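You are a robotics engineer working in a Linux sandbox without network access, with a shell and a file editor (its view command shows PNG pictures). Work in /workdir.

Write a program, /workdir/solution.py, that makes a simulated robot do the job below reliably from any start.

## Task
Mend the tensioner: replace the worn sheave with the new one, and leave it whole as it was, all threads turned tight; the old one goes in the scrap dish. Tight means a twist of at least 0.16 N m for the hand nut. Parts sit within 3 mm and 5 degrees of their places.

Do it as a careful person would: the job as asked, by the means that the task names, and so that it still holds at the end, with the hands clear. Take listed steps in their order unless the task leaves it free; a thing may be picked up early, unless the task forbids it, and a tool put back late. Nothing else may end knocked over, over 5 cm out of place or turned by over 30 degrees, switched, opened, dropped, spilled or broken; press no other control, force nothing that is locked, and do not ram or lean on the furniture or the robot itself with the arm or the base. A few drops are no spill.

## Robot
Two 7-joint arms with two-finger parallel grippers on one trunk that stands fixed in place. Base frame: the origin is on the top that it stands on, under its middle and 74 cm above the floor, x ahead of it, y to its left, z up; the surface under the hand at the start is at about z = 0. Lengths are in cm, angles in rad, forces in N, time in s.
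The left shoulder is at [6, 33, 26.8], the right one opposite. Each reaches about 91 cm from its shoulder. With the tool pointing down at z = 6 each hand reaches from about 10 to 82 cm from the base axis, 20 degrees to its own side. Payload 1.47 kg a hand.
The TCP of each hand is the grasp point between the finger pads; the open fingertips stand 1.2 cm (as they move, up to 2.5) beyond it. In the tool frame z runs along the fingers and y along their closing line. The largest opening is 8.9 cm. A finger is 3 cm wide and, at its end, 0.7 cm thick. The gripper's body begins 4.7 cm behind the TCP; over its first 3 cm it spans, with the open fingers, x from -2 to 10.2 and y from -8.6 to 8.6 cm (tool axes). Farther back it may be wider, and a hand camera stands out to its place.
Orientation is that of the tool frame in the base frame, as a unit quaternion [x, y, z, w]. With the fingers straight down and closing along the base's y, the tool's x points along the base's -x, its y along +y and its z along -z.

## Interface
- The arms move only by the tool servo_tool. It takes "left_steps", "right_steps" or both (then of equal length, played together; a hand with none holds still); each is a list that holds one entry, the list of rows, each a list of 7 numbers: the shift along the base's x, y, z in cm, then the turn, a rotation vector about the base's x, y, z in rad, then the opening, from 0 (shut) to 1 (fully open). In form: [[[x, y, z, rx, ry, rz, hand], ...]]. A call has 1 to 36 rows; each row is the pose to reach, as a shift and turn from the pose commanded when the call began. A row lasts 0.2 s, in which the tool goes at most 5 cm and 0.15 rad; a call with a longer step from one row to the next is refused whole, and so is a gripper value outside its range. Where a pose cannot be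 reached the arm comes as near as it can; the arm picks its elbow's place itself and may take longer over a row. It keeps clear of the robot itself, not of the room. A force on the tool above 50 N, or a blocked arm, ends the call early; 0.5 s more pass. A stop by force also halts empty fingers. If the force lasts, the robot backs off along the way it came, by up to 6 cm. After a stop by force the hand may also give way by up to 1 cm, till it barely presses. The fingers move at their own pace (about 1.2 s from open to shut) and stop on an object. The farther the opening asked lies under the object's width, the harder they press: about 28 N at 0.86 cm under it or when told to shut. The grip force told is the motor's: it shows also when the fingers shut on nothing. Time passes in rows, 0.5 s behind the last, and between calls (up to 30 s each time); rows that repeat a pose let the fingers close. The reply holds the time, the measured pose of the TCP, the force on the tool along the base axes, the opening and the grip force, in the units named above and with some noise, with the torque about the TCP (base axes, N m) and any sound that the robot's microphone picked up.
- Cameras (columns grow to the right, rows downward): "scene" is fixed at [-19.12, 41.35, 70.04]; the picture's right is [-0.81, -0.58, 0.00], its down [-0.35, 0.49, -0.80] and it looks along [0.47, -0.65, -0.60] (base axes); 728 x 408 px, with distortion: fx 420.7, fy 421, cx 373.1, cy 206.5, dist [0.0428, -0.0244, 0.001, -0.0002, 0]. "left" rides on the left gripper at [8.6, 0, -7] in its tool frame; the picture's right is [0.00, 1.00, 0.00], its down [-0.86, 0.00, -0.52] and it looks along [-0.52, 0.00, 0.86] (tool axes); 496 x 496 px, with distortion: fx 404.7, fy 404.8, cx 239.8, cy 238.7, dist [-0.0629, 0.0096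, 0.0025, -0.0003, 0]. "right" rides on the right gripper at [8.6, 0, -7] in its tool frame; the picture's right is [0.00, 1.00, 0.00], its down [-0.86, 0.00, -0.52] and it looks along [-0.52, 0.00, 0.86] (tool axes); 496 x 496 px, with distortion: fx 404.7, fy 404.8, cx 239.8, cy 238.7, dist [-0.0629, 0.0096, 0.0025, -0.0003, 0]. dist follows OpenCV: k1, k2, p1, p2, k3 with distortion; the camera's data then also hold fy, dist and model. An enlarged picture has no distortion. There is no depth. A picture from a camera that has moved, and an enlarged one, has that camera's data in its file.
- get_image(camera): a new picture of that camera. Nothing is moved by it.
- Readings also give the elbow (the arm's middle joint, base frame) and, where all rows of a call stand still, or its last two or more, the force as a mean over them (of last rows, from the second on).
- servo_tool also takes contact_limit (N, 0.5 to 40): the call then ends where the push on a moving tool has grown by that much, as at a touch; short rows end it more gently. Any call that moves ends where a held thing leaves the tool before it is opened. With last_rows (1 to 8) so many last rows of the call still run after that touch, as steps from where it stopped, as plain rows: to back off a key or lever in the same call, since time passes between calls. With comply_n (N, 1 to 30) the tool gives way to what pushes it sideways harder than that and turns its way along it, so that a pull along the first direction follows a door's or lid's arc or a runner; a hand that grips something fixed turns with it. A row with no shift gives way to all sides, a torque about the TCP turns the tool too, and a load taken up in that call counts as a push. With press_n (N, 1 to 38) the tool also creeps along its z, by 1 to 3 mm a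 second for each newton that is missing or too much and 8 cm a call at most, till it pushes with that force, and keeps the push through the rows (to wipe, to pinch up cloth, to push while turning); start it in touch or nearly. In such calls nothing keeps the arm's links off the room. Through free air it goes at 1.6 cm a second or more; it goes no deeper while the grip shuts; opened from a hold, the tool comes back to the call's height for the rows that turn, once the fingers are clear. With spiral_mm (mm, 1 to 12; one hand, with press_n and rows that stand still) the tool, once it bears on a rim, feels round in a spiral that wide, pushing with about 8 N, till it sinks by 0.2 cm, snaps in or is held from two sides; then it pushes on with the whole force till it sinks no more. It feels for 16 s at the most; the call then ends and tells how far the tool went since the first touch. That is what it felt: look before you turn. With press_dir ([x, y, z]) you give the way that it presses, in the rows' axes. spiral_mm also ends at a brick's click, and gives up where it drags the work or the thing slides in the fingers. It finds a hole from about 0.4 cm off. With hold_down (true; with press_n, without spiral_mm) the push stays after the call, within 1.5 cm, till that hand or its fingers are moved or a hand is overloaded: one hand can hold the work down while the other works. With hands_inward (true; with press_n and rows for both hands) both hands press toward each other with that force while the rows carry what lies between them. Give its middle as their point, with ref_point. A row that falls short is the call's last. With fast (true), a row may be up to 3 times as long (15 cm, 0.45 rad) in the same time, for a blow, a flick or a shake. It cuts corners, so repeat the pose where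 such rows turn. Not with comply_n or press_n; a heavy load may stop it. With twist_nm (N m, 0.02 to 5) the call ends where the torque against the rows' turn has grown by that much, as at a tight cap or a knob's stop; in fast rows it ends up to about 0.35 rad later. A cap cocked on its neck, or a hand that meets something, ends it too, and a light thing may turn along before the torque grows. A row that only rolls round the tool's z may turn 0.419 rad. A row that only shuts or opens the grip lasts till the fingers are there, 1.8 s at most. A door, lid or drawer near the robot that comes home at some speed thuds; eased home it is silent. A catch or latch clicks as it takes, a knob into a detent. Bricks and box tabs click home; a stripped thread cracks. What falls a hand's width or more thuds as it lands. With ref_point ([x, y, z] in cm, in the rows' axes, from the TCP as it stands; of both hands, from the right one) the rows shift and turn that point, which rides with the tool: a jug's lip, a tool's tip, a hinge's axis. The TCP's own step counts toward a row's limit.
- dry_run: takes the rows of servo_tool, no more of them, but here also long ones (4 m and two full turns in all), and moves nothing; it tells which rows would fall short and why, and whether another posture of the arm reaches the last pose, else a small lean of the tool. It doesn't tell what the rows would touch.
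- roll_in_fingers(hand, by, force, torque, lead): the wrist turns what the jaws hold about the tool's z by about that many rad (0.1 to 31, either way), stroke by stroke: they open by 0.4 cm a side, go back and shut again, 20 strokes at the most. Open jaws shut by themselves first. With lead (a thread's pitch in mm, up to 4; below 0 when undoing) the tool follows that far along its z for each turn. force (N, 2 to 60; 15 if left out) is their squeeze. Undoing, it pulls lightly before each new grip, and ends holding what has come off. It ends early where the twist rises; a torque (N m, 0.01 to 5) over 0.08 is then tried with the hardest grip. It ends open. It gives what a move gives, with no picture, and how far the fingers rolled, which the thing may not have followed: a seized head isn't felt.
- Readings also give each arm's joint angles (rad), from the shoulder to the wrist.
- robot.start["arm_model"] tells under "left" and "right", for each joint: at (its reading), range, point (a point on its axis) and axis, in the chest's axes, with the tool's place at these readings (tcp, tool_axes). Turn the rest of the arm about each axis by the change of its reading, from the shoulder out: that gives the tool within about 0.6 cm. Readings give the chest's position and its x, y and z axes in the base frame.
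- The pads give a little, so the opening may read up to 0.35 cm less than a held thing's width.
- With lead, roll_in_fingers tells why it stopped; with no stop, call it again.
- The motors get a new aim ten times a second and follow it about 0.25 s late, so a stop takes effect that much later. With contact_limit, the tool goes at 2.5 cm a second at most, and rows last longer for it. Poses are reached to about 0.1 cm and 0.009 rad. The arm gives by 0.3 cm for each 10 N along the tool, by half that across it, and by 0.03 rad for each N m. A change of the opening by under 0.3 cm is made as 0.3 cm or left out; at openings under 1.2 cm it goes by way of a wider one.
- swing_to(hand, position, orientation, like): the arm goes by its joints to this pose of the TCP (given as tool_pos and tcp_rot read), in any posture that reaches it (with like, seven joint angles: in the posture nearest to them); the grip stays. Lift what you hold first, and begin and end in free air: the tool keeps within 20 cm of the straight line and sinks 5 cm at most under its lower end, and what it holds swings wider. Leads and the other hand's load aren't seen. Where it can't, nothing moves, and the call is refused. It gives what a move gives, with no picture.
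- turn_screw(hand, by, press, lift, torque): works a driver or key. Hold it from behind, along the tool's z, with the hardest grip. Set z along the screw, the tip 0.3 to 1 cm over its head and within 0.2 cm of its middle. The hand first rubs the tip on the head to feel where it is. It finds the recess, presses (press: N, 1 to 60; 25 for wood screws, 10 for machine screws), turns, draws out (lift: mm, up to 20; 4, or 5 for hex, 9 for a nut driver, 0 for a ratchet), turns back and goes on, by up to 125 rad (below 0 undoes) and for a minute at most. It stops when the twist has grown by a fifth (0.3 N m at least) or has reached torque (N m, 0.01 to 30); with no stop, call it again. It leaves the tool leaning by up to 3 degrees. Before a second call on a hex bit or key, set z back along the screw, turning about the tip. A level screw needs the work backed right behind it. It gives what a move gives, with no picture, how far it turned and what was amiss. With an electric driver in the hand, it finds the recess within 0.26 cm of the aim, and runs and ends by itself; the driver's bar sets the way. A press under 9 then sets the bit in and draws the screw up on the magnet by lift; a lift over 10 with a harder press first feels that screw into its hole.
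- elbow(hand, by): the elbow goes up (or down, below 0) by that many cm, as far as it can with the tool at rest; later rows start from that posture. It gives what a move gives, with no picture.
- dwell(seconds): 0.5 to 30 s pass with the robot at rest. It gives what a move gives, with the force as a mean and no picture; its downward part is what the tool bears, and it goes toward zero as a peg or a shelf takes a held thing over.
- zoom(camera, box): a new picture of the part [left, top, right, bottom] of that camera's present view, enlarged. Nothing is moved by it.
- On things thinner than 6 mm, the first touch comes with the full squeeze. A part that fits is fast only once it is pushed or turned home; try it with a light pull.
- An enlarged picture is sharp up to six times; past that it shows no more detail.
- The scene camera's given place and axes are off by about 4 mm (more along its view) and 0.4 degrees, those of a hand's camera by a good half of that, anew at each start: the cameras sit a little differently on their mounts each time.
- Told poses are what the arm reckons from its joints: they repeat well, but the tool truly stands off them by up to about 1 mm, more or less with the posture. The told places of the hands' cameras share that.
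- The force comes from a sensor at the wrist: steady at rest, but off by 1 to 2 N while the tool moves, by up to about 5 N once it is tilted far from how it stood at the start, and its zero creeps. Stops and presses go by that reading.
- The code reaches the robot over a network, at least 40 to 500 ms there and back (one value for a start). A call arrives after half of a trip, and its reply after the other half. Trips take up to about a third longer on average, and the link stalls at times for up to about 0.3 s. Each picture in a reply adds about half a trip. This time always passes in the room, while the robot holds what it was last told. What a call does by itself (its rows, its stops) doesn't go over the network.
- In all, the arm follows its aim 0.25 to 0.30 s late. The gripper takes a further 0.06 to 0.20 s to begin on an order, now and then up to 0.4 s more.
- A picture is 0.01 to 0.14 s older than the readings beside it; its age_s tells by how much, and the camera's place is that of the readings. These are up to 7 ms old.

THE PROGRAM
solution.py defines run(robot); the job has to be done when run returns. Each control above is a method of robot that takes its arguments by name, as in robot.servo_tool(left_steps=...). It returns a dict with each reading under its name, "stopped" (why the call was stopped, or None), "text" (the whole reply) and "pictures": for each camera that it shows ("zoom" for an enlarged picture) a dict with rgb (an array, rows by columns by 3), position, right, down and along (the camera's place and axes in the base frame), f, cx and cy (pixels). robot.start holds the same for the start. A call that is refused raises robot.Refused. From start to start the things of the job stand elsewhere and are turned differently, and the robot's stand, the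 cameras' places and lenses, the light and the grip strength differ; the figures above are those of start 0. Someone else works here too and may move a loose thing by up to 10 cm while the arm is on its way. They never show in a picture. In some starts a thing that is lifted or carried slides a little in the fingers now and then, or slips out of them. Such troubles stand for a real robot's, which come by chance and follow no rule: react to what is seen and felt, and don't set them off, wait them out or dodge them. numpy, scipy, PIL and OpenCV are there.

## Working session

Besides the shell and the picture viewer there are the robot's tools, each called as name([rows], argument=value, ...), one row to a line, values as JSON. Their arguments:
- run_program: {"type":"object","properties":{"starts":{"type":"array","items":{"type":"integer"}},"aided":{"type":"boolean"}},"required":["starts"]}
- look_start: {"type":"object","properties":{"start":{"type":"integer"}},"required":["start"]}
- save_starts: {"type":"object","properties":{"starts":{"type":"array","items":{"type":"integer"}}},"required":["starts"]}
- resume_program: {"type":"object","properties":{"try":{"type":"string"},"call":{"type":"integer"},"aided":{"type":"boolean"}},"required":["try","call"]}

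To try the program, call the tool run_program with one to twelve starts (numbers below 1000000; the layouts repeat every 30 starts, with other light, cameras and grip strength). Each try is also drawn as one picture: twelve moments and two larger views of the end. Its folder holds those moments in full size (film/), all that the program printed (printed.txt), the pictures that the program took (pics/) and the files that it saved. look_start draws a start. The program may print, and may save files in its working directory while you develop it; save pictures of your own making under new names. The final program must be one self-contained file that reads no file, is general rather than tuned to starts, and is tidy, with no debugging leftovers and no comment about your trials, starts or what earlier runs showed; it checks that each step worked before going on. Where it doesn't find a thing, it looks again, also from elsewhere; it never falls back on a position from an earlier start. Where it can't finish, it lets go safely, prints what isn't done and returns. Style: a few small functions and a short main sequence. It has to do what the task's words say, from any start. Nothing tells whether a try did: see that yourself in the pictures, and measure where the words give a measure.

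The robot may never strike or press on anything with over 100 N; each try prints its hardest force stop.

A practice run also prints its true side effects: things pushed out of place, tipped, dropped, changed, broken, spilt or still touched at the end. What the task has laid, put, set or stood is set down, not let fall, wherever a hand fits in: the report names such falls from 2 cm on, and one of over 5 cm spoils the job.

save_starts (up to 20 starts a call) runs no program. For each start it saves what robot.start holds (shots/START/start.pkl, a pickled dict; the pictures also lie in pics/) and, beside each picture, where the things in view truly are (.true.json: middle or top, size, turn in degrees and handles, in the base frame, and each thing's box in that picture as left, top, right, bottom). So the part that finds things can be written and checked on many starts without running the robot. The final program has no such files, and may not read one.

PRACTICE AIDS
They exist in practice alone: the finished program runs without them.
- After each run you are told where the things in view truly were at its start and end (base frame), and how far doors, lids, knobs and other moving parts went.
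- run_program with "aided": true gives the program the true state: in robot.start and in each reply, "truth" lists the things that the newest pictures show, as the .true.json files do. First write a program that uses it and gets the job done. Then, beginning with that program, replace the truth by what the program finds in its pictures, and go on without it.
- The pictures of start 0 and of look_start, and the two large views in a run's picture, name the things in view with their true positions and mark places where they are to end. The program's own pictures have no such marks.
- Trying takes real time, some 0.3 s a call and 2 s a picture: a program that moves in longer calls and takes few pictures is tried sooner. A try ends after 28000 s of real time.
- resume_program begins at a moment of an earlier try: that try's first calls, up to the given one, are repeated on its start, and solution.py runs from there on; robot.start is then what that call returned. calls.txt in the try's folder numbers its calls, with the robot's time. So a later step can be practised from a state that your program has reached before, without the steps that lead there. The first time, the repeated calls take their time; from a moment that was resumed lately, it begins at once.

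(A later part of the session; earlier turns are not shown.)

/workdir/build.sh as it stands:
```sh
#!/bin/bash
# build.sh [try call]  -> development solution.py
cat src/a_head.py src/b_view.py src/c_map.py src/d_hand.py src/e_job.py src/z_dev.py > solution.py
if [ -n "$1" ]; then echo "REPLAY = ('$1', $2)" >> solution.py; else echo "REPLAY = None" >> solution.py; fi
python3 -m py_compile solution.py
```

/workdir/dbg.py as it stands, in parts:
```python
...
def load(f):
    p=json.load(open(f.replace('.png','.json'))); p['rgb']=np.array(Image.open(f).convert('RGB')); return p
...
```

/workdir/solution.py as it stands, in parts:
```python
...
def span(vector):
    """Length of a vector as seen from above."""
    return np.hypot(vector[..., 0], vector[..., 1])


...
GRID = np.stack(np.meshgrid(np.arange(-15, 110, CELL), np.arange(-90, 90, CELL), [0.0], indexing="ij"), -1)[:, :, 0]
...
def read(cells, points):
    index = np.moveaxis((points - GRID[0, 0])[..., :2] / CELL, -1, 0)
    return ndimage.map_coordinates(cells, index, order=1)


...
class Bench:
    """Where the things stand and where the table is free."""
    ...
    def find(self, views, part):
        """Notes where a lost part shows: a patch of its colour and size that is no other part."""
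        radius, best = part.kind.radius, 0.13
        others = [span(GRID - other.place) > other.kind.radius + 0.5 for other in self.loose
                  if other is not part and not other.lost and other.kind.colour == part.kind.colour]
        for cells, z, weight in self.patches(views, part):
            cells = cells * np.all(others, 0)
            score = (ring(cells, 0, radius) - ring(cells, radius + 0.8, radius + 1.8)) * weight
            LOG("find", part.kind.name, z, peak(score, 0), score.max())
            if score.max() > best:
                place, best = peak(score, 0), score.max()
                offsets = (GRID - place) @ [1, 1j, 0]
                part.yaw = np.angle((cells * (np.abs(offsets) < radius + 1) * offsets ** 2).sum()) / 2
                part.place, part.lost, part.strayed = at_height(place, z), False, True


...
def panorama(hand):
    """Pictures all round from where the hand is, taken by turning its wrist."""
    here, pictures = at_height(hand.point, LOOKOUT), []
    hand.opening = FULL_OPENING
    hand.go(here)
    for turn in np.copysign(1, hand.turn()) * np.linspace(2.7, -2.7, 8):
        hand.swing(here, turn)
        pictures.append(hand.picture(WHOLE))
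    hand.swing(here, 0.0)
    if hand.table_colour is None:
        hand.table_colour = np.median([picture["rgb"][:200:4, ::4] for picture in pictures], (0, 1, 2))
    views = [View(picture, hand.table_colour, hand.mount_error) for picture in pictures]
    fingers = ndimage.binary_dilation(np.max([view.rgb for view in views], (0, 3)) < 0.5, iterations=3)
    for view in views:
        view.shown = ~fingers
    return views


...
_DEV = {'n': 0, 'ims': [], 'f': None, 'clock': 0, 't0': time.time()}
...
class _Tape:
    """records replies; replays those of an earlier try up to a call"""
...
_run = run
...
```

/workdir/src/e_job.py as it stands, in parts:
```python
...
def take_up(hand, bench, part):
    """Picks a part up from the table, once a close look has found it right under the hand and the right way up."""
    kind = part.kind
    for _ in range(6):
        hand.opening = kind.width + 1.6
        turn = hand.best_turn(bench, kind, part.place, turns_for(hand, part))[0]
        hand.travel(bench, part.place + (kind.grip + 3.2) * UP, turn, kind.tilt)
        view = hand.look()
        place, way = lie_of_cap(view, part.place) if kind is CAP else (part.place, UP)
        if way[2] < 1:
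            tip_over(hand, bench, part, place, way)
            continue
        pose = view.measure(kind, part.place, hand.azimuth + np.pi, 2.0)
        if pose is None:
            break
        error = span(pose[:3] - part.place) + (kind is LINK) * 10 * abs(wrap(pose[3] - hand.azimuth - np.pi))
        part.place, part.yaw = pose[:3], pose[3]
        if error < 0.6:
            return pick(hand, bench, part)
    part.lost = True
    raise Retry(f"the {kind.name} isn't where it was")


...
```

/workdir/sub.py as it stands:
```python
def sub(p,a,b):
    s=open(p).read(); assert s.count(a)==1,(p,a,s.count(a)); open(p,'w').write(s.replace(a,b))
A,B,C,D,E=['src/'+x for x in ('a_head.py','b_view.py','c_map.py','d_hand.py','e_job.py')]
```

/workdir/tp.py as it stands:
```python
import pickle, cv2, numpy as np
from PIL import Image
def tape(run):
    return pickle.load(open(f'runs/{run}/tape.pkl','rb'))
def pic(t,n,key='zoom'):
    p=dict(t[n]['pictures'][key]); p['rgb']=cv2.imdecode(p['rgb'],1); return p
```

View /workdir/runs/037_start146/film.png

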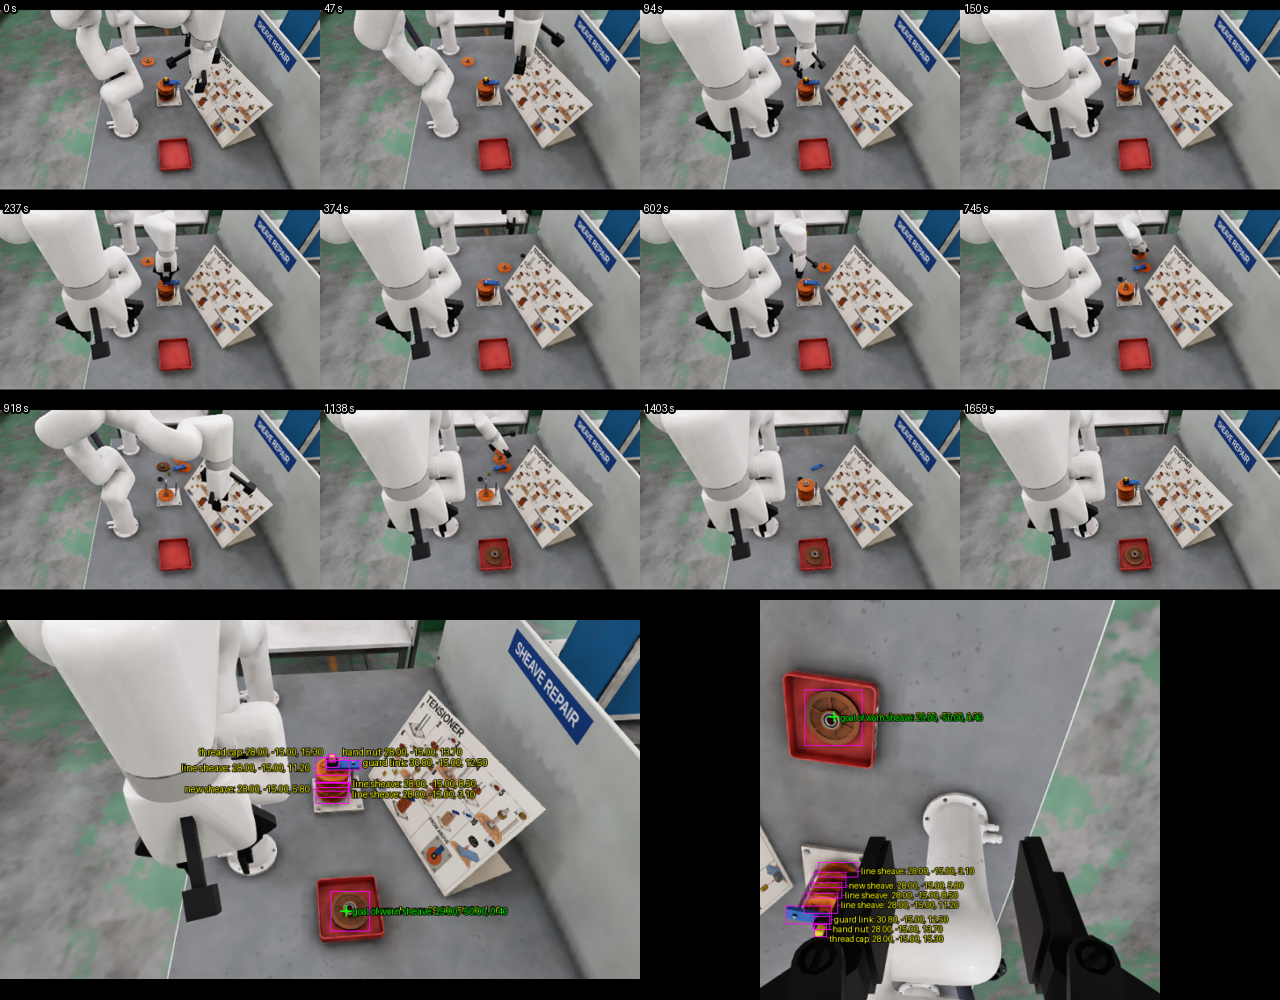

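```bash
cd /workdir; awk -F'[][ ]' '($2>=75 && $2<=345)' runs/037_start146/log.txt | grep -v "stroke " | cut -c1-230 | head -90; ls runs/037_start146/film
```

```text
[79 92s 281r] measure cap [ 27.83 -14.92  14.58   0.  ] 1.0 off [-0.17  0.08  0.08]
[85 99s 300r] measure cap [ 28.12 -15.06  14.63   0.  ] 1.0 off [ 0.12 -0.06  0.13]
[85 99s 300r] calibrate [ 28.01 -14.93   0.11  -0.16] [ 0.02  0.01 -0.   -0.02 -0.01  0.01]
[85 99s 300r] travel left [ 28.01 -14.93  17.25] 0.65 0.0 [18 18 18 18 18 18 18 18 18 18 18 18] [ 1.29  0.21 -0.16  1.83  0.04  1.1   1.97]
[90 105s 314r] measure cap [ 28.03 -14.95  14.52   0.  ] 1.0 off [ 0.02 -0.02  0.02]
[91 108s 319r] grasp [ 0.01  0.07 -0.12] [0.5 0.  0. ] None
[92 109s 323r] shut 1.61 [-0.01 -0.   -0.09] [-0.5 -2.3 -0.3]
[93]   >> heard: pop
[94 114s 339r] lifted [ 28.02 -14.88  16.2 ] [0.6 0.2 0.2] 1.61
[94 114s 339r] spot cap [55.5 13.5  0. ] 0.65 1.78 1.87
[94 114s 339r] travel left [55.5  13.5   3.46] 0.65 0.0 [17 21 21 21 21 21 21 21 21  5  5  3  3  3  3  3  3  3] [ 1.15  0.23 -0.01  1.88  0.    1.04  0.65]
[98 128s 381r] laid [-0.02  0.    0.01] [0.4 0.4 0.7] 1.61 stopped in row 25 (left hand): the force on the tool changed by as muc
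[100 130s 387r] travel left [ 28.01 -14.93  15.8 ] 0.65 0.0 [28 28 28 28 29 29 29 29 29 29 29 26 22 22 22 22 22 18] [ 0.68  0.46 -0.32  1.99  0.22  0.73  0.5 ]
[104 139s 406r] measure nut [ 27.95 -14.86  12.88   0.  ] 0.88 off [-0.05  0.07 -0.12]
[105 142s 411r] grasp [ 0.02  0.01 -0.05] [0.6 0.3 0.1] None
[106 143s 419r] shut 3.36 [-0.02  0.   -0.01] [-0.4 -1.   0.5]
[147]   >> fingers rolled: -2.094 | strokes: 2 | stopped: it has come off its thread and is still held
[147 238s 678r] unscrew [ 28.05 -15.01  14.32] 3.4
[148 240s 685r] lifted [ 28.03 -15.01  16.3 ] [ 0.2 -0.2 -0.5] 3.4
[148 240s 685r] spot nut [57. 21.  0.] 0.65 1.59 1.84
[148 240s 685r] travel left [57.   21.    3.59] 0.65 0.0 [17 17 17 16  7  7  7  7  5  5  4  4  4  4  4  4  4  4  4  4  4  4] [ 1.25  0.23 -0.12  1.86  0.03  1.06  2.73]
[153]   >> stopped in row 4 (left hand): the held thing left the tool; the commanded pose is now the measured one
[153 249s 709r] RETRY the nut slipped out of the fingers [56.96 21.01  3.55]
[156 253s 717r] travel left [57.  21.  42.5] 0.0 0.0 [22 22 22 28 31 37 42] [ 0.5   0.35 -0.28  2.    0.13  0.81  0.56]
[195 299s 817r] find nut 13.0 [ 24.5 -16.5   0. ] 0.03
[195 299s 817r] find nut 12.1 [ 33. -13.   0.] 0.03
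[195 299s 817r] find nut 11.2 [ 32.5 -13.5   0. ] 0.04
[195 299s 817r] find nut 0.0 [17. 18.  0.] 0.19
[195 299s 817r] suits left [17. 18.  0.] -3.59 -4.41
[195 299s 817r] approach [ 0.25  0.4  -0.45 -3.62  0.6   0.   -1.06 -2.2   0.62  0.59 -2.2   0.9 ]
[195 299s 817r] travel left [17.  18.   6.7] -2.2 0.9 [42 41 39 38 36 35 34 32 31 31 31 31 31 31 31 29 28 26 26 18 18 18 29 29 29] [ 0.05  0.31  0.26  1.   -0.08  1.84  0.04]
[205 323s 864r] measure nut [16.05 16.77 -2.28  0.  ] 0.27 off [-0.95 -1.23 -2.28]
[205 323s 864r] measure nut [16.82 17.38  0.93  0.  ] 0.29 off [-0.18 -0.62 -0.07]
[206 327s 873r] felt [17.02 17.98  0.81] [0.6 0.1 0.1]
[207 328s 875r] grasp [-0.05  0.02 -0.05] [ 0.4  0.  -0.6] None
[208 329s 879r] shut 3.36 [-0.04  0.04 -0.05] [ 0.4  0.6 -0.2]
[209 331s 884r] spot nut [43.5 10.5  0. ] 1.0 1.9 1.9
[209 331s 884r] travel left [43.5  10.5   3.55] 1.0 0.9 [ 4  4  4  4  4  4  4  4  4  4  4  5 10 17 20 23 26 31 31 31 31 26 23 22 19 11  7  4  4  4] [ 0.23  0.13  0.23  2.6   0.36  1.26 -2.93]
[221 350s 936r] flipped [43.05  7.41  6.54] [-0.77 -0.9   1.71  2.75 -0.24 -0.14  1.52]
[229 366s 979r] laid [0.02 0.03 0.71] [-0.4 -0.1 -0.1] 3.31 stopped in row 20 (left hand): the force on the tool changed by as muc
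[231 368s 984r] travel left [43.52 10.53  3.5 ] 0.6 0.0 [28 28 29 29 29 29 29 29 29 29 29 29 26] [ 0.65  0.22  0.26  2.47 -1.44  0.94  2.56]
[235 377s 1001r] measure nut [43.21 10.11  0.5   0.  ] 0.58 off [-0.31 -0.42  0.5 ]
[237 378s 1005r] measure nut [41.32 10.03  0.29  0.  ] 0.48 off [-1.52 -0.03  0.29]
[237 378s 1005r] RETRY the nut isn't where it was [42.78 10.03  3.5 ]
[238 379s 1007r] travel left [43.5 10.5 42.5] 0.0 0.0 [26 26 27 33 35 42] [ 0.65  0.15 -0.1   2.37  0.03  0.62  0.58]
[276 424s 1099r] find nut 13.0 [ 32. -13.   0.] 0.02
[276 424s 1099r] find nut 12.1 [ 31.5 -13.5   0. ] 0.03
[276 424s 1099r] find nut 11.2 [ 29.5 -13.5   0. ] 0.03
[276 424s 1100r] find nut 0.0 [57. 21.  0.] 0.52
[276 424s 1100r] suits left [57. 21.  0.] 3.24 -61.11
[276 424s 1100r] approach [ 1.73  1.6  -0.45  2.67  0.4   0.    1.31 -1.    0.62  0.73 -0.8   0.9 ]
[276 424s 1100r] travel left [57.  21.   6.7] 0.4 0.0 [43 37 32 27 25 22 22 22] [ 0.55 -0.05 -0.01  1.45 -0.    1.74 -0.01]
[281 438s 1127r] measure nut [56.32 20.09  0.08  0.  ] 0.02 off [-0.68 -0.91  0.08]
[281 438s 1127r] measure nut [58.9 19.6  1.   0. ] 0.0 off [ 1.9 -1.4  0. ]
[282 443s 1136r] felt [56.97 20.92 -0.16] [0.3 0.6 0.1]
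[283 444s 1137r] grasp [ 0.01  0.   -0.04] [ 0.4  0.7 -0.2] None
[284 445s 1139r] shut 2.21 [ 0.06 -0.01  0.06] [-0.4 -0.3  1.5]
[286 448s 1143r] RETRY the fingers missed the nut [56.96 20.95  2.97]
[287 449s 1146r] travel left [57.  21.  42.5] 0.0 0.0 [22 22 26 33 42] [ 0.42  0.41 -0.2   2.01  0.12  0.73  0.32]
[324 494s 1235r] find nut 13.0 [ 31. -12.   0.] 0.03
[324 494s 1236r] find nut 12.1 [ 23.5 -18.    0. ] 0.03
[324 494s 1236r] find nut 11.2 [ 32. -12.   0.] 0.06
[324 494s 1236r] find nut 0.0 [59.5 27.   0. ] 0.62
[324 494s 1236r] suits left [59.5 27.   0. ] 3.24 -119.86
[324 494s 1236r] approach [ 1.49  2.   -0.45  2.55  1.4   0.    1.85  1.4   0.62  1.    1.6   0.9 ]
[324 494s 1236r] travel left [59.5 27.   6.7] 1.4 0.0 [42 40 37 34 31 29 29 29 28 28 29 29 29 29] [ 0.32  0.3  -0.13  1.    0.04  1.84 -0.02]
[332 513s 1277r] measure nut [59.38 26.97 -0.12  0.  ] 0.9 off [-0.12 -0.03 -0.12]
[332 513s 1277r] measure nut [59.38 26.97 -0.12  0.  ] 0.9 off [-0.12 -0.03 -1.12]
[334 518s 1289r] felt [59.38 26.96 -0.2 ] [0.2 0.5 0.7]
[335 519s 1291r] grasp [-0.02  0.01 -0.03] [ 0.6  0.7 -0.1] None
[336 521s 1295r] shut 3.4 [-0.01  0.02  0.08] [0.2 0.4 0.1]
[337 523s 1300r] spot nut [49.5 12.   0. ] 0.65 1.84 1.84
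[337 523s 1300r] travel left [49.5  12.    3.68] 0.65 0.0 [4 4 4 4 4 4 4 4 4 4] [ 0.39  0.5  -0.29  1.96  0.21  0.71  1.26]
[338]   >> stopped in row 5 (left hand): the held thing left the tool; the commanded pose is now the measured one
[338 524s 1304r] RETRY the nut slipped out of the fingers [56.1  20.61  3.66]
[341 528s 1311r] travel left [55.5 21.  42.5] 0.0 0.0 [24 24 22 22 26 27 31 35 39 42] [ 0.45  0.32 -0.22  2.03  0.09  0.81  1.05]
00_0s.png
01_47s.png
02_94s.png
03_150s.png
04_237s.png
05_374s.png
06_602s.png
07_745s.png
08_918s.png
09_1138s.png
10_1403s.png
11_1659s.png
```

```bash
cd /workdir; python3 - <<'E'
from tp import *
t=tape('037_start146')
ns=[n for n in range(156,196) if t[n]['_name']=='zoom']
ims=[cv2.resize(pic(t,n)['rgb'],(330,330),interpolation=cv2.INTER_AREA) for n in ns]
ns2=[n for n in range(238,277) if t[n]['_name']=='zoom'][:3]+[281]
ims+=[cv2.resize(pic(t,n)['rgb'],(330,330),interpolation=cv2.INTER_AREA) for n in ns2]
print(ns,ns2)
Image.fromarray(np.vstack([np.hstack(ims[i:i+4]) for i in (0,4,8)])).save('tmp/a.png')
E
cat u7.py
```

```text
[167, 170, 173, 176, 179, 182, 185, 189] [249, 252, 255, 281]
exec(open('solution.py').read()); exec(open('x7.py').read())
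_DEV['f']=open('/dev/null','w')
old=pickle.load(open('runs/034_start1/tape.pkl','rb'))
def turn_over(hand,bench,sheave):
  for h in (hand,hand.other):
    T=np.linspace(-3,3,31)
    points = sheave.place - 2.9 * heading(h.inward(sheave.place) + T)
    turns = T + h.inward(sheave.place) - h.inward(points)
    print(h.side); print(np.array([T,h.ease(bench, points, turns, BACK_LEAN, spread=2.2)]).round(1))
  raise SystemExit
class R: Refused=KeyError
_run(_Tape(R,old))
```

View /workdir/tmp/a.png

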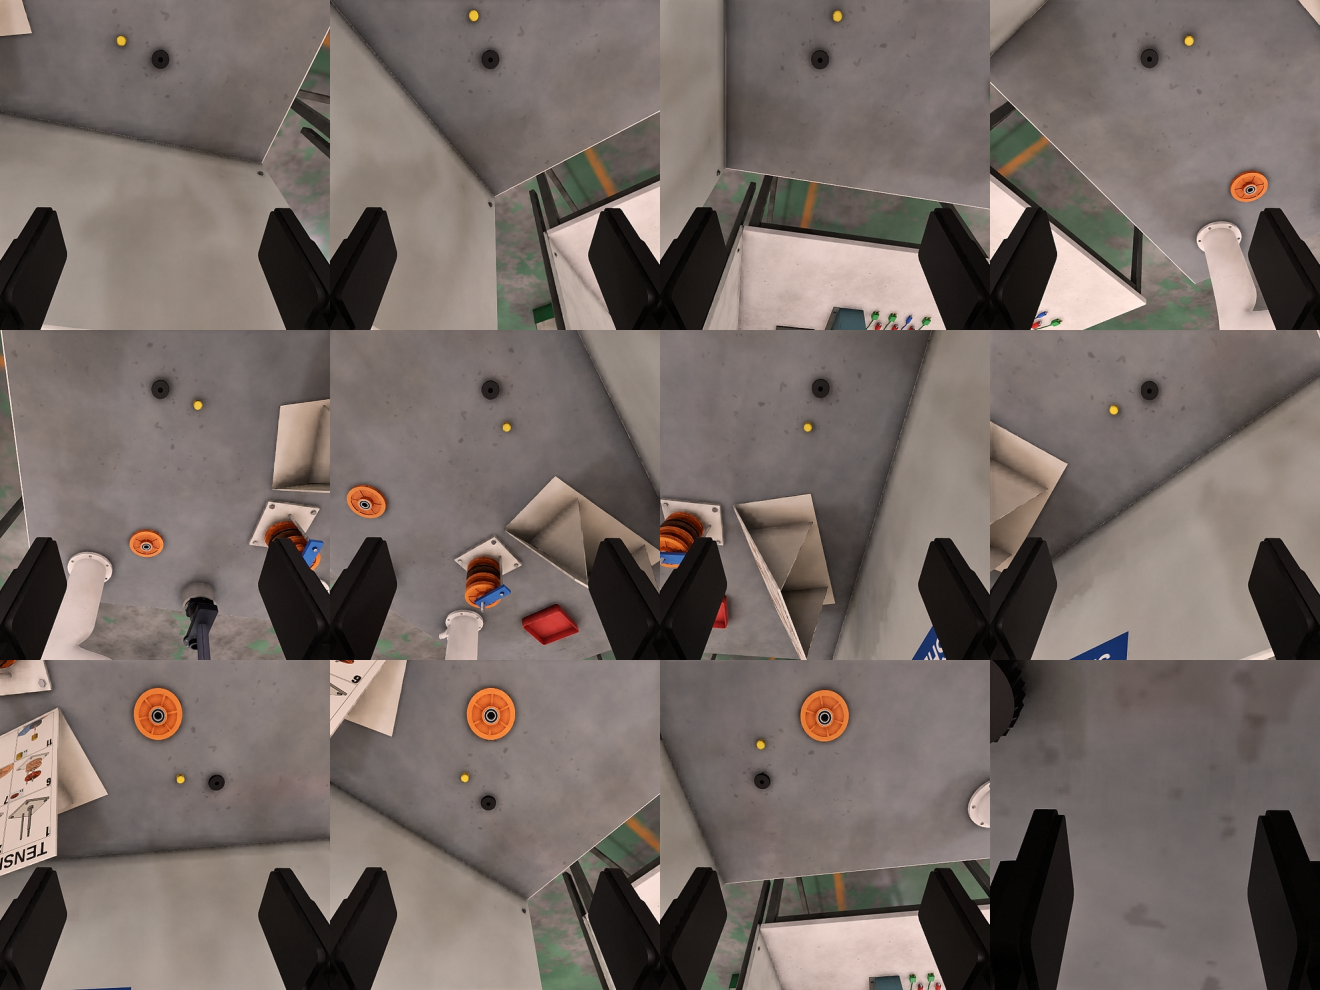

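```bash
cd /workdir; python3 - <<'E'
import re,glob,collections
D=collections.defaultdict(list)
for f in sorted(glob.glob('runs/03[0-7]*/log.txt')):
    g=collections.defaultdict(list)
    for l in open(f):
        m=re.match(r'\[(\d+) .*\] find (\w+) ([\d.]+) (\[.*?\]|None) ([-\d.]+)',l)
        if m: g[(m[1],m[2])].append((float(m[5]),float(m[3]),m[4]))
    for (n,k),v in g.items():
        b=max(v); D[k].append((b[0],b[1],f[5:-8],n,b[2]))
for k,v in D.items():
    v.sort(); print(k,len(v),[x[0] for x in v])
    for x in v:
        if 0.1<x[0]<0.3: print('   ',x)
E
```

```text
link 7 [0.19, 0.29, 0.33, 0.34, 0.34, 0.34, 0.36]
    (0.19, 12.1, '036_start5', '223', '[56. -1.  0.]')
    (0.29, 0.0, '037_start146', '450', '[54.5 33.5  0. ]')
sheave 177 [0.32, 0.33, 0.35, 0.4, 0.44, 0.44, 0.44, 0.44, 0.44, 0.44, 0.44, 0.44, 0.45, 0.45, 0.46, 0.47, 0.48, 0.48, 0.49, 0.49, 0.5, 0.5, 0.5, 0.5, 0.5, 0.5, 0.5, 0.5, 0.5, 0.5, 0.5, 0.5, 0.5, 0.5, 0.5, 0.5, 0.51, 0.51, 0.52, 0.52, 0.53, 0.53, 0.54, 0.54, 0.54, 0.55, 0.55, 0.55, 0.55, 0.56, 0.56, 0.56, 0.56, 0.56, 0.56, 0.56, 0.56, 0.56, 0.56, 0.56, 0.56, 0.57, 0.57, 0.57, 0.58, 0.58, 0.58, 0.58, 0.58, 0.58, 0.58, 0.58, 0.58, 0.58, 0.59, 0.59, 0.59, 0.6, 0.6, 0.6, 0.6, 0.6, 0.6, 0.6, 0.61, 0.61, 0.62, 0.62, 0.62, 0.62, 0.62, 0.62, 0.62, 0.62, 0.62, 0.63, 0.63, 0.63, 0.63, 0.63, 0.63, 0.63, 0.63, 0.63, 0.64, 0.64, 0.64, 0.64, 0.64, 0.64, 0.64, 0.64, 0.65, 0.65, 0.65, 0.65, 0.65, 0.65, 0.65, 0.65, 0.65, 0.65, 0.65, 0.66, 0.66, 0.66, 0.66, 0.66, 0.66, 0.66, 0.66, 0.66, 0.66, 0.67, 0.67, 0.67, 0.67, 0.67, 0.67, 0.67, 0.67, 0.67, 0.68, 0.68, 0.68, 0.68, 0.68, 0.68, 0.69, 0.69, 0.7, 0.7, 0.7, 0.7, 0.7, 0.7, 0.7, 0.7, 0.71, 0.71, 0.71, 0.71, 0.71, 0.71, 0.72, 0.72, 0.73, 0.73, 0.73, 0.73, 0.74, 0.74, 0.74, 0.74, 0.75, 0.76, 0.78]
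spacer 22 [0.29, 0.31, 0.34, 0.36, 0.4, 0.41, 0.42, 0.42, 0.43, 0.44, 0.44, 0.44, 0.45, 0.45, 0.45, 0.45, 0.45, 0.47, 0.5, 0.51, 0.53, 0.54]
    (0.29, 0.0, '036_start20', '709', '[ 20.  -16.5   0. ]')
cap 3 [0.49, 0.59, 0.69]
nut 30 [0.07, 0.08, 0.09, 0.1, 0.1, 0.1, 0.11, 0.11, 0.12, 0.13, 0.16, 0.19, 0.26, 0.37, 0.41, 0.44, 0.44, 0.44, 0.45, 0.45, 0.46, 0.48, 0.5, 0.52, 0.61, 0.62, 0.62, 0.62, 0.65, 0.65]
    (0.11, 0.0, '036_start16', '199', '[  3.  -73.5   0. ]')
    (0.11, 0.0, '036_start16', '599', '[ 33.  -36.5   0. ]')
    (0.12, 12.1, '036_start16', '290', '[ 31.5 -13.    0. ]')
    (0.13, 0.0, '036_start16', '236', '[  7.  -73.5   0. ]')
    (0.16, 0.0, '036_start16', '370', '[53. 55.  0.]')
    (0.19, 0.0, '037_start146', '195', '[17. 18.  0.]')
    (0.26, 0.0, '036_start16', '505', '[32.  26.5  0. ]')
```

```bash
cd /workdir; cat > ed5.py <<'X'
from sub import *
sub(E,'''    fingers = ndimage.binary_dilation(np.max([view.rgb for view in views], (0, 3)) < 0.5, iterations=3)
    for view in views:
        view.shown = ~fingers
''','''    fingers = np.max([view.rgb for view in views], (0, 3)) < 0.5
    fingers[:len(fingers) // 2] = False  # a dark part right under the wrist also stays in its place in the pictures
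    for view in views:
        view.shown = ~ndimage.binary_dilation(fingers, iterations=3)
''')
sub(C,'''        radius, best = part.kind.radius, 0.13
        others = [span(GRID - other.place) > other.kind.radius + 0.5 for other in self.loose
                  if other is not part and not other.lost and other.kind.colour == part.kind.colour]
''','''        radius, best = part.kind.radius, 0.17
        others = [span(GRID - other.place) > (other.kind.radius + 0.5 if other.kind.colour == part.kind.colour else 2.2)
                  for other in self.loose if other is not part and not other.lost]
''')
sub(C,'''a patch of its colour and size that is no other part."""''','''a patch of its colour and size that is no other part, nor a dark hub."""''')
X
PYTHONPATH=. python3 ed5.py; ./build.sh; cat > w3.py <<'X'
import sys
exec(open('solution.py').read())
_DEV['f']=open('/dev/null','w')
_find=Bench.find
def find(s,views,part):
    _DEV['f']=sys.stdout; _find(s,views,part); _DEV['f']=open('/dev/null','w')
Bench.find=find
class R: Refused=KeyError
for run in sys.argv[1:]:
    print(run); _DEV['n']=0
    try: _run(_Tape(R,pickle.load(open(f'runs/{run}/tape.pkl','rb'))))
    except (AssertionError,AttributeError) as e: print('diverged',e)
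X
python3 w3.py 037_start146 037_start125 037_start121 037_start149 2>&1 | cut -c1-200
```

```text
037_start146
Trying again: the nut slipped out of the fingers.
[195 299s 3r] find nut 13.0 [ 24.5 -16.5   0. ] 0.03
[195 299s 3r] find nut 12.1 [ 33. -13.   0.] 0.03
[195 299s 3r] find nut 11.2 [ 32.5 -13.5   0. ] 0.04
[195 299s 4r] find nut 0.0 [57.  21.5  0. ] 0.47
Trying again: the left arm was stopped on its way.
Trying again: the left arm was stopped on its way.
Trying again: the left arm was stopped on its way.
Trying again: the left arm was stopped on its way.
Trying again: the left arm was stopped on its way.
diverged ('servo_tool', 'zoom', 205)
037_start125
Trying again: the nut slipped out of the fingers.
[198 332s 7r] find nut 13.0 [54.5  4.   0. ] 0.01
[198 332s 7r] find nut 12.1 [53.5  3.5  0. ] 0.0
[198 332s 7r] find nut 11.2 [53.5  2.5  0. ] 0.0
[198 332s 7r] find nut 0.0 [60.5 25.   0. ] 0.74
Trying again: the sheave slipped out of the fingers.
The tensioner is mended and the worn sheave is in the scrap dish.
037_start121
Trying again: the cap slipped out of the fingers.
[139 202s 13r] find cap 14.5 None 0.0
[139 202s 13r] find cap 13.6 None 0.0
[139 202s 13r] find cap 12.7 None 0.0
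[139 202s 13r] find cap 11.8 None 0.0
[139 202s 13r] find cap 10.9 None 0.0
[139 202s 13r] find cap 0.0 [54.5 21.   0. ] 0.59
Trying again: the cap isn't where it was.
[186 275s 14r] find cap 14.5 None 0.0
[186 275s 14r] find cap 13.6 None 0.0
[186 275s 14r] find cap 12.7 None 0.0
[186 275s 14r] find cap 11.8 None 0.0
[186 275s 14r] find cap 10.9 None 0.0
[186 275s 15r] find cap 0.0 [63.5 19.5  0. ] 0.49
The tensioner is mended and the worn sheave is in the scrap dish.
037_start149
Trying again: the link slipped out of the fingers.
[227 393s 21r] find link 12.1 [ 28.  -26.5   0. ] 0.0
[227 393s 21r] find link 11.2 [ 25.5 -29.5   0. ] 0.0
[227 393s 22r] find link 0.0 [ 33.  -10.5   0. ] 0.34
Trying again: the sheave isn't where it was.
[399 786s 25r] find sheave 0.0 [19.5  5.   0. ] 0.7
Trying again: the spacer has slid in the fingers.
Trying again: the spacer slipped out of the fingers.
[513 997s 26r] find spacer 6.7 None 0.0
[513 997s 26r] find spacer 5.8 None 0.0
[513 997s 27r] find spacer 0.0 [ 30. -11.   0.] 0.53
The tensioner is mended and the worn sheave is in the scrap dish.
```

```bash
cd /workdir; awk -F'[][ ]' '($2>=636 && $2<=730)' runs/037_start146/log.txt | grep -v "stroke " | cut -c1-230 | head -50; echo; awk -F'[][ ]' '($2>=228 && $2<=262)' runs/037_start125/log.txt | cut -c1-200; echo;  awk -F'[][ ]' '($2>=316 && $2<=350)' runs/037_start130/log.txt | cut -c1-200
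```

```text
[641 1054s 2599r] find sheave 0.0 [43. 10.  0.] 0.48
[641 1054s 2599r] suits left [43. 10.  0.] 3.08 2.14
[641 1054s 2599r] approach [ 1.49  2.   -0.45  1.59  0.    0.    2.01 -1.    0.62  1.22  1.2   0.9 ]
[641 1054s 2599r] travel left [43.  10.   9.5] -1.0 0.62 [42 41 39 37 35 33 31 30 28 26 24 22 20 19 18 18 18 18 18] [ 0.84 -0.54  0.07  1.89  0.04  1.79 -0.05]
[649 1070s 2634r] measure sheave [42.49 10.12 -0.    0.  ] 0.63 off [-0.51  0.12 -0.  ]
[649 1070s 2634r] measure sheave [42.49 10.12 -0.    0.  ] 0.63 off [-0.51  0.12 -1.  ]
[649 1070s 2634r] measure sheave [42.49 10.17 -0.22  0.  ] 0.48 off [-0.51  0.17 -0.22]
[649 1070s 2634r] measure sheave [42.49 10.17 -0.22  0.  ] 0.48 off [-0.51  0.17 -1.22]
[651 1071s 2638r] measure sheave [42.48 10.12  0.    0.  ] 0.64 off [-0.52  0.12  0.  ]
[652 1074s 2646r] grasp [ 0.17 -0.03  1.14] [0.  1.  1.7] stopped in row 12 (left hand): the force on the tool changed by as muc
[652 1074s 2646r] shut 4.88 [ 0.17 -0.03  1.14] [0.  1.  1.7]
[654 1077s 2655r] RETRY the fingers missed the sheave [42.67 10.08  5.18]
[655 1078s 2658r] travel left [42.  10.5 42.5] 0.0 0.0 [18 18 18 18 22 26 30 34 38 42] [ 0.67  0.05 -0.31  2.5   1.13  0.66 -2.15]
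[694 1126s 2764r] find sheave 0.0 [43. 10.  0.] 0.58
[694 1126s 2764r] suits left [43. 10.  0.] 3.08 2.14
[694 1126s 2764r] approach [ 1.31  1.2  -0.45  1.59  0.    0.    1.89  0.8   0.62  1.22  1.2   0.9 ]
[694 1126s 2764r] travel left [43.  10.   9.5] 0.8 0.62 [43 38 34 33 34 32 29 29 28] [ 0.38 -0.1   0.16  1.5   0.02  1.74 -0.02]
[700 1142s 2796r] measure sheave [42.44 10.08 -0.01  0.  ] 0.58 off [-0.56  0.08 -0.01]
[700 1142s 2796r] measure sheave [42.44 10.08 -0.01  0.  ] 0.58 off [-0.56  0.08 -1.01]
[700 1142s 2796r] measure sheave [42.41 10.09 -0.28  0.  ] 0.47 off [-0.59  0.09 -0.28]
[700 1142s 2796r] measure sheave [42.41 10.09 -0.28  0.  ] 0.47 off [-0.59  0.09 -1.28]
[702 1148s 2809r] felt [42.47 10.05  0.77] [0.3 0.2 0.4]
[703 1149s 2812r] grasp [-0.03  0.   -0.06] [0.4 0.3 0.3] None
[704 1150s 2817r] shut 3.36 [-0.03  0.01  0.04] [-0.2 -0.2  0.6]
[705 1152s 2824r] spot sheave [48.  40.5  0. ] 1.05 0.44 0.44
[705 1152s 2824r] travel left [48.   40.5   4.39] 1.05 0.62 [4 4 4 4 4 4 4 4 4 4 4 4 4 4 4 4 4] [ 0.04  0.14  0.66  2.54 -1.48  0.57  2.24]
[709 1164s 2856r] laid [ 0.05 -0.02 -0.13] [-0.4 -0.3  0.8] 3.36 stopped in row 25 (left hand): the force on the tool changed by as muc
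[713 1167s 2865r] measure sheave [48.03 40.54  0.01  0.  ] 0.92 off [-0.02  0.05  0.01]
[714 1171s 2872r] grasp [ 0.03  0.01 -0.02] [0.3 0.6 0.6] None
[715 1172s 2875r] shut 3.4 [-0.03  0.1   0.04] [-0.7  0.3  1.2]
[715 1172s 2875r] travel left [ 27.96 -14.96  17.69] 0.65 0.62 [ 4  4  4  4  4  4  4  4  4  4  4  4  4  4  4  4  4 25 31 31 31 31 31 31 18 18 18] [-0.23  0.25  0.28  2.42 -1.16  0.76  2.4 ]
[722 1185s 2913r] measure sheave [ 27.86 -14.89  16.56   0.  ] 0.82 off [-0.15  0.1  -0.04]
[725 1200s 2952r] lower [ 28.07 -15.04   4.93] [0.  1.  1.1] stopped in row 21 (left hand): the force on the tool changed by as muc
[727 1202s 2960r] suits left [62.99 27.07  0.  ] 4.14 -13.29
[727 1202s 2960r] travel left [62.99 27.07  3.35] 1.0 0.62 [18 18 18 18 18 18 18 29 29 29 29 29 29 29 28 26 23 18 18 18 18 29 29 29] [ 0.87  0.18  0.34  2.29 -1.23  0.48  1.78]

[228 401s 1113r] travel left [54.96  1.93 13.85] -0.55 0.62 [18 18 18 18 18 18] [ 0.48  0.16 -0.13  2.38  0.04  0.6  -0.58]
[231 406s 1127r] measure sheave [54.94  2.    9.99  0.  ] 0.86 off [-0.02  0.08 -0.31]
[231 406s 1127r] colour 1.46
[232 410s 1132r] grasp [-0.01  0.01  0.04] [-0.2 -0.2  0.8] None
[233 411s 1139r] shut 3.38 [0.   0.02 0.06] [ 0.4 -0.1  1.1]
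[234]   >> stopped in row 19 (left hand): the held thing left the tool; the commanded pose is now the measured one
[234 415s 1151r] RETRY the sheave slipped out of the fingers [54.94  1.93 16.87]
[239 423s 1169r] measure sheave [54.99  1.93 10.3   0.  ] 0.89 off [ 0.03  0.   -1.8 ]
[241 426s 1174r] measure sheave [54.97  1.9  10.32  0.  ] 0.83 off [ 0.02 -0.03  0.02]
[241 426s 1174r] colour 1.5
[242 429s 1181r] grasp [0.02 0.03 0.05] [-0.3 -0.2  0.6] None
[243 431s 1193r] shut 3.34 [0.02 0.04 0.06] [-0.2  0.   0.8]
[244 435s 1215r] lifted [54.97  1.89 16.14] [-0.2 -0.1  0. ] 3.34
[244 435s 1216r] spot sheave [37.5 12.   0. ] -1.35 1.92 1.92
[244 435s 1216r] travel left [37.5  12.    4.41] -1.35 0.62 [18 18 18 18 18 13 13  4  4  4] [ 0.59  0.1  -0.02  2.22  0.66  0.28 -0.88]
[249 448s 1250r] laid [-0.02 -0.01  0.01] [-0.4 -1.2  1.4] 3.34 stopped in row 25 (left hand): the force on the tool changed by as muc
[251 451s 1255r] travel left [54.96  1.93 12.05] -0.55 0.62 [18 18 18 18 18 18 18 18] [ 0.4   0.07 -0.1   2.52  0.91  0.83 -2.37]
[255 456s 1269r] measure spacer [54.94  1.92  9.4   0.  ] 0.74 off [-0.02 -0.    0.  ]
[256 460s 1274r] grasp [-0.04 -0.05 -0.02] [-0.1 -0.1  1. ] None
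[257 461s 1279r] shut 2.2 [ 0.02  0.03 -0.03] [2.2 1.2 0.9]
[258 467s 1294r] lifted [54.85  1.86 16.22] [-0.2 -0.1  0.7] 2.2
[258 467s 1294r] spot spacer [37.5 -3.   0. ] -0.95 1.91 1.91
[258 467s 1294r] travel left [37.5  -3.    3.42] -0.95 0.62 [17 17 17 14  8  5  3] [ 0.44  0.14  0.07  2.15  0.82  0.45 -1.28]
[262 478s 1323r] laid [ 0.05 -0.05 -0.01] [-0.3 -1.2  1.6] 2.2 stopped in row 24 (left hand): the force on the tool changed by as muc

[317 619s 1666r] measure spacer [  9.09 -69.11  -0.11   0.  ] 0.81 off [ 0.1  -0.07 -0.11]
[318 622s 1672r] grasp [0.04 0.04 0.08] [ 0.1 -0.2 -1. ] None
[319 624s 1677r] shut 2.16 [0.04 0.02 0.08] [ 0.1 -0.3 -0.8]
[319 624s 1677r] travel right [ 28.04 -20.11  16.83] -1.65 0.62 [ 4  4  4  4  4  4  4  4  5  5  5  5  5  5  5  5  5  7 10 11 13 14 16 17 20 20 22 23 23 25 25 26 26 26 26 25 23 11 10 11 11 13 13 14 14 
[326 639s 1729r] measure spacer [ 28.13 -20.26  17.56   0.  ] 0.49 off [ 0.09 -0.18  0.87]
[326 639s 1729r] RETRY the spacer has slid in the fingers [ 28.03 -20.08  16.92]
[327 640s 1734r] spot spacer [  9. -69.   0.] -1.65 1.28 1.28
[327 640s 1734r] travel right [  9.   -69.     3.53] -1.65 0.62 [17 17 17 17 14 14 13 13 11 11 10 22 23 25 26 26 26 26 25 25 23 23 22 20 20 17 16 14 13 11 10  7  5  5  5  5  5  5  5  5  4  4  4  4  4 
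[334 661s 1794r] laid [-0.05 -0.03  0.  ] [ 0.3 -0.3 -0.9] 2.16 stopped in row 24 (right hand): the force on the tool changed by as mu
[336 664s 1799r] suits right [  8.95 -69.03   0.  ] 3.55 -198.72
[338 665s 1802r] measure spacer [  8.93 -69.1   -0.11   0.  ] 0.79 off [-0.02 -0.07 -0.11]
[339 669s 1807r] grasp [ 0.02 -0.03  0.04] [ 0.1  0.1 -0.9] None
[340 670s 1810r] shut 2.16 [ 0.03 -0.04  0.04] [ 0.2  0.  -0.7]
[340 670s 1810r] travel right [ 28.04 -20.11  16.79] -1.65 0.62 [ 3  3  3  3  3  3  3  3  3  5  5  5  5  5  5  5  5  5  9 11 12 14 15 17 20 20 21 21 23 24 24 26 26 26 26 24 23 11  9 11 11 12 12 14 14 
[347 686s 1853r] measure spacer [ 28.22 -20.36  17.73   0.  ] 0.47 off [ 0.14 -0.22  1.13]
[349 692s 1872r] lower [ 28.07 -20.01  11.84] [-0.5  0.5 -0.9] stopped in row 22 (right hand): the force on the tool changed by as mu
[350]   >> the right tool went since the first touch: [-0.07, 0.02, -5.13] | stopped in row 3 (right hand): it sank and bears again, or is held from two sides; the commanded pose is now the measured o
[350 700s 1898r] spiral [ 27.98 -20.     6.65] [ 0.4  0.1 -0.4]
```

```bash
cd /workdir; cat > ed6.py <<'X'
from sub import *
sub(E,'''        part.place, part.yaw = pose[:3], pose[3]
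''','''        part.place, part.yaw, part.strayed = pose[:3], pose[3], False
''')
X
PYTHONPATH=. python3 ed6.py; grep -h -B0 "measure spacer" runs/037*/log.txt runs/030*/log.txt | awk '{ if ($0 ~ / 1[5-8]\.[0-9]+ +0\. +\]/) print }' | cut -c1-120; python3 - <<'E'
from tp import *
ims=[]
for r,n in (('037_start130',326),('037_start130',347),('037_start149',456),('037_start130',317)):
    t=tape(r); ims.append(cv2.resize(pic(t,n)['rgb'],(420,420),interpolation=cv2.INTER_AREA))
Image.fromarray(np.hstack(ims)).save('tmp/a.png')
E
```

```text
[446 895s 2294r] measure spacer [ 28.16 -14.97  16.49   0.  ] 0.72 off [ 0.01  0.07 -0.07]
[491 1002s 2598r] measure spacer [ 28.3  -15.03  16.59   0.  ] 0.79 off [ 0.08  0.02 -0.04]
[265 568s 1662r] measure spacer [ 37.64 -19.16  16.5    0.  ] 0.74 off [ 0.07 -0.01 -0.05]
[295 659s 1965r] measure spacer [ 37.64 -19.18  16.59   0.  ] 0.79 off [ 0.07  0.04 -0.03]
[321 657s 1806r] measure spacer [ 27.93 -20.07  16.67   0.  ] 0.85 off [-0.04 -0.01 -0.02]
[364 781s 2201r] measure spacer [ 28.04 -20.1   16.64   0.  ] 0.79 off [-0.04 -0.04 -0.02]
[337 646s 1793r] measure spacer [54.86  1.88 16.49  0.  ] 0.84 off [-0.07 -0.02 -0.04]
[365 710s 1944r] measure spacer [54.83  1.88 16.52  0.  ] 0.78 off [-0.07  0.02 -0.04]
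[326 650s 1722r] measure spacer [ 27.96 -19.81  16.63   0.  ] 0.79 off [-0.05  0.07 -0.02]
[370 761s 2008r] measure spacer [ 27.91 -19.83  16.45   0.  ] 0.86 off [-0.02  0.04 -0.09]
[326 639s 1729r] measure spacer [ 28.13 -20.26  17.56   0.  ] 0.49 off [ 0.09 -0.18  0.87]
[347 686s 1853r] measure spacer [ 28.22 -20.36  17.73   0.  ] 0.47 off [ 0.14 -0.22  1.13]
[388 801s 2226r] measure spacer [ 28.09 -20.16  16.57   0.  ] 0.8 off [ 0.06 -0.01 -0.04]
[316 624s 1731r] measure spacer [ 28.09 -10.01  16.5    0.  ] 0.8 off [-0.01 -0.03 -0.11]
[352 708s 1955r] measure spacer [ 28.19 -10.01  16.53   0.  ] 0.83 off [ 0.08 -0.05 -0.05]
[326 607s 1685r] measure spacer [27.89 -9.89 16.46  0.  ] 0.81 off [-0.09  0.06 -0.07]
[358 682s 1897r] measure spacer [27.9  -9.87 16.54  0.  ] 0.81 off [-0.06  0.05 -0.06]
[269 475s 1291r] measure spacer [54.96  2.02 16.54  0.  ] 0.79 off [-0.08 -0.01 -0.06]
[299 538s 1465r] measure spacer [54.82  2.12 16.64  0.  ] 0.73 off [-0.09  0.01  0.01]
[329 661s 1797r] measure spacer [ 22.96 -10.1   16.61   0.  ] 0.65 off [-0.01 -0.04  0.01]
[371 767s 2066r] measure spacer [ 22.96 -10.06  16.61   0.  ] 0.74 off [-0.02  0.01  0.02]
[739 1230s 3026r] measure spacer [ 28.01 -14.93  16.61   0.  ] 0.78 off [-0.04  0.04 -0.06]
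[776 1310s 3255r] measure spacer [ 27.87 -14.89  16.58   0.  ] 0.79 off [-0.07  0.06 -0.06]
[456 906s 2348r] measure spacer [ 23.01 -24.94  17.06   0.  ] 0.62 off [ 0.   -0.05  0.47]
[528 1026s 2614r] measure spacer [ 23.   -24.78  16.58   0.  ] 0.78 off [-0.01  0.08 -0.04]
[573 1142s 2926r] measure spacer [ 22.97 -24.79  16.58   0.  ] 0.8 off [-0.02  0.1  -0.06]
[354 642s 1797r] measure spacer [ 23.14 -24.93  16.71   0.  ] 0.6 off [0.05 0.04 0.09]
[457 829s 2198r] measure spacer [ 23.09 -24.94  16.64   0.  ] 0.79 off [ 0.03 -0.03 -0.05]
[317 608s 1644r] measure spacer [23.15 -4.88 16.75  0.  ] 0.62 off [ 0.06 -0.04  0.13]
[416 786s 2002r] measure spacer [23.1  -4.97 16.66  0.  ] 0.77 off [ 0.07 -0.02  0.01]
[370 692s 1840r] measure spacer [ 23.2  -20.09  16.51   0.  ] 0.77 off [ 0.07 -0.13 -0.04]
[398 754s 1969r] measure spacer [ 23.16 -19.93  16.6    0.  ] 0.86 off [ 0.05  0.04 -0.06]
[357 744s 1902r] measure spacer [22.92 -4.79 16.66  0.  ] 0.62 off [-0.02  0.07  0.07]
[392 838s 2108r] measure spacer [22.87 -4.79 16.29  0.  ] 0.74 off [ 0.02  0.06 -0.26]
[323 619s 1744r] measure spacer [ 28.01 -14.94  16.61   0.  ] 0.8 off [ 0.06 -0.05 -0.03]
[357 695s 1929r] measure spacer [ 27.94 -14.95  16.62   0.  ] 0.81 off [ 0.13 -0.05  0.  ]
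[307 627s 1713r] measure spacer [55.03  2.13 16.58  0.  ] 0.71 off [-0.01  0.07  0.  ]
[336 708s 1942r] measure spacer [55.01  2.12 16.61  0.  ] 0.69 off [ 0.01  0.04 -0.05]
```

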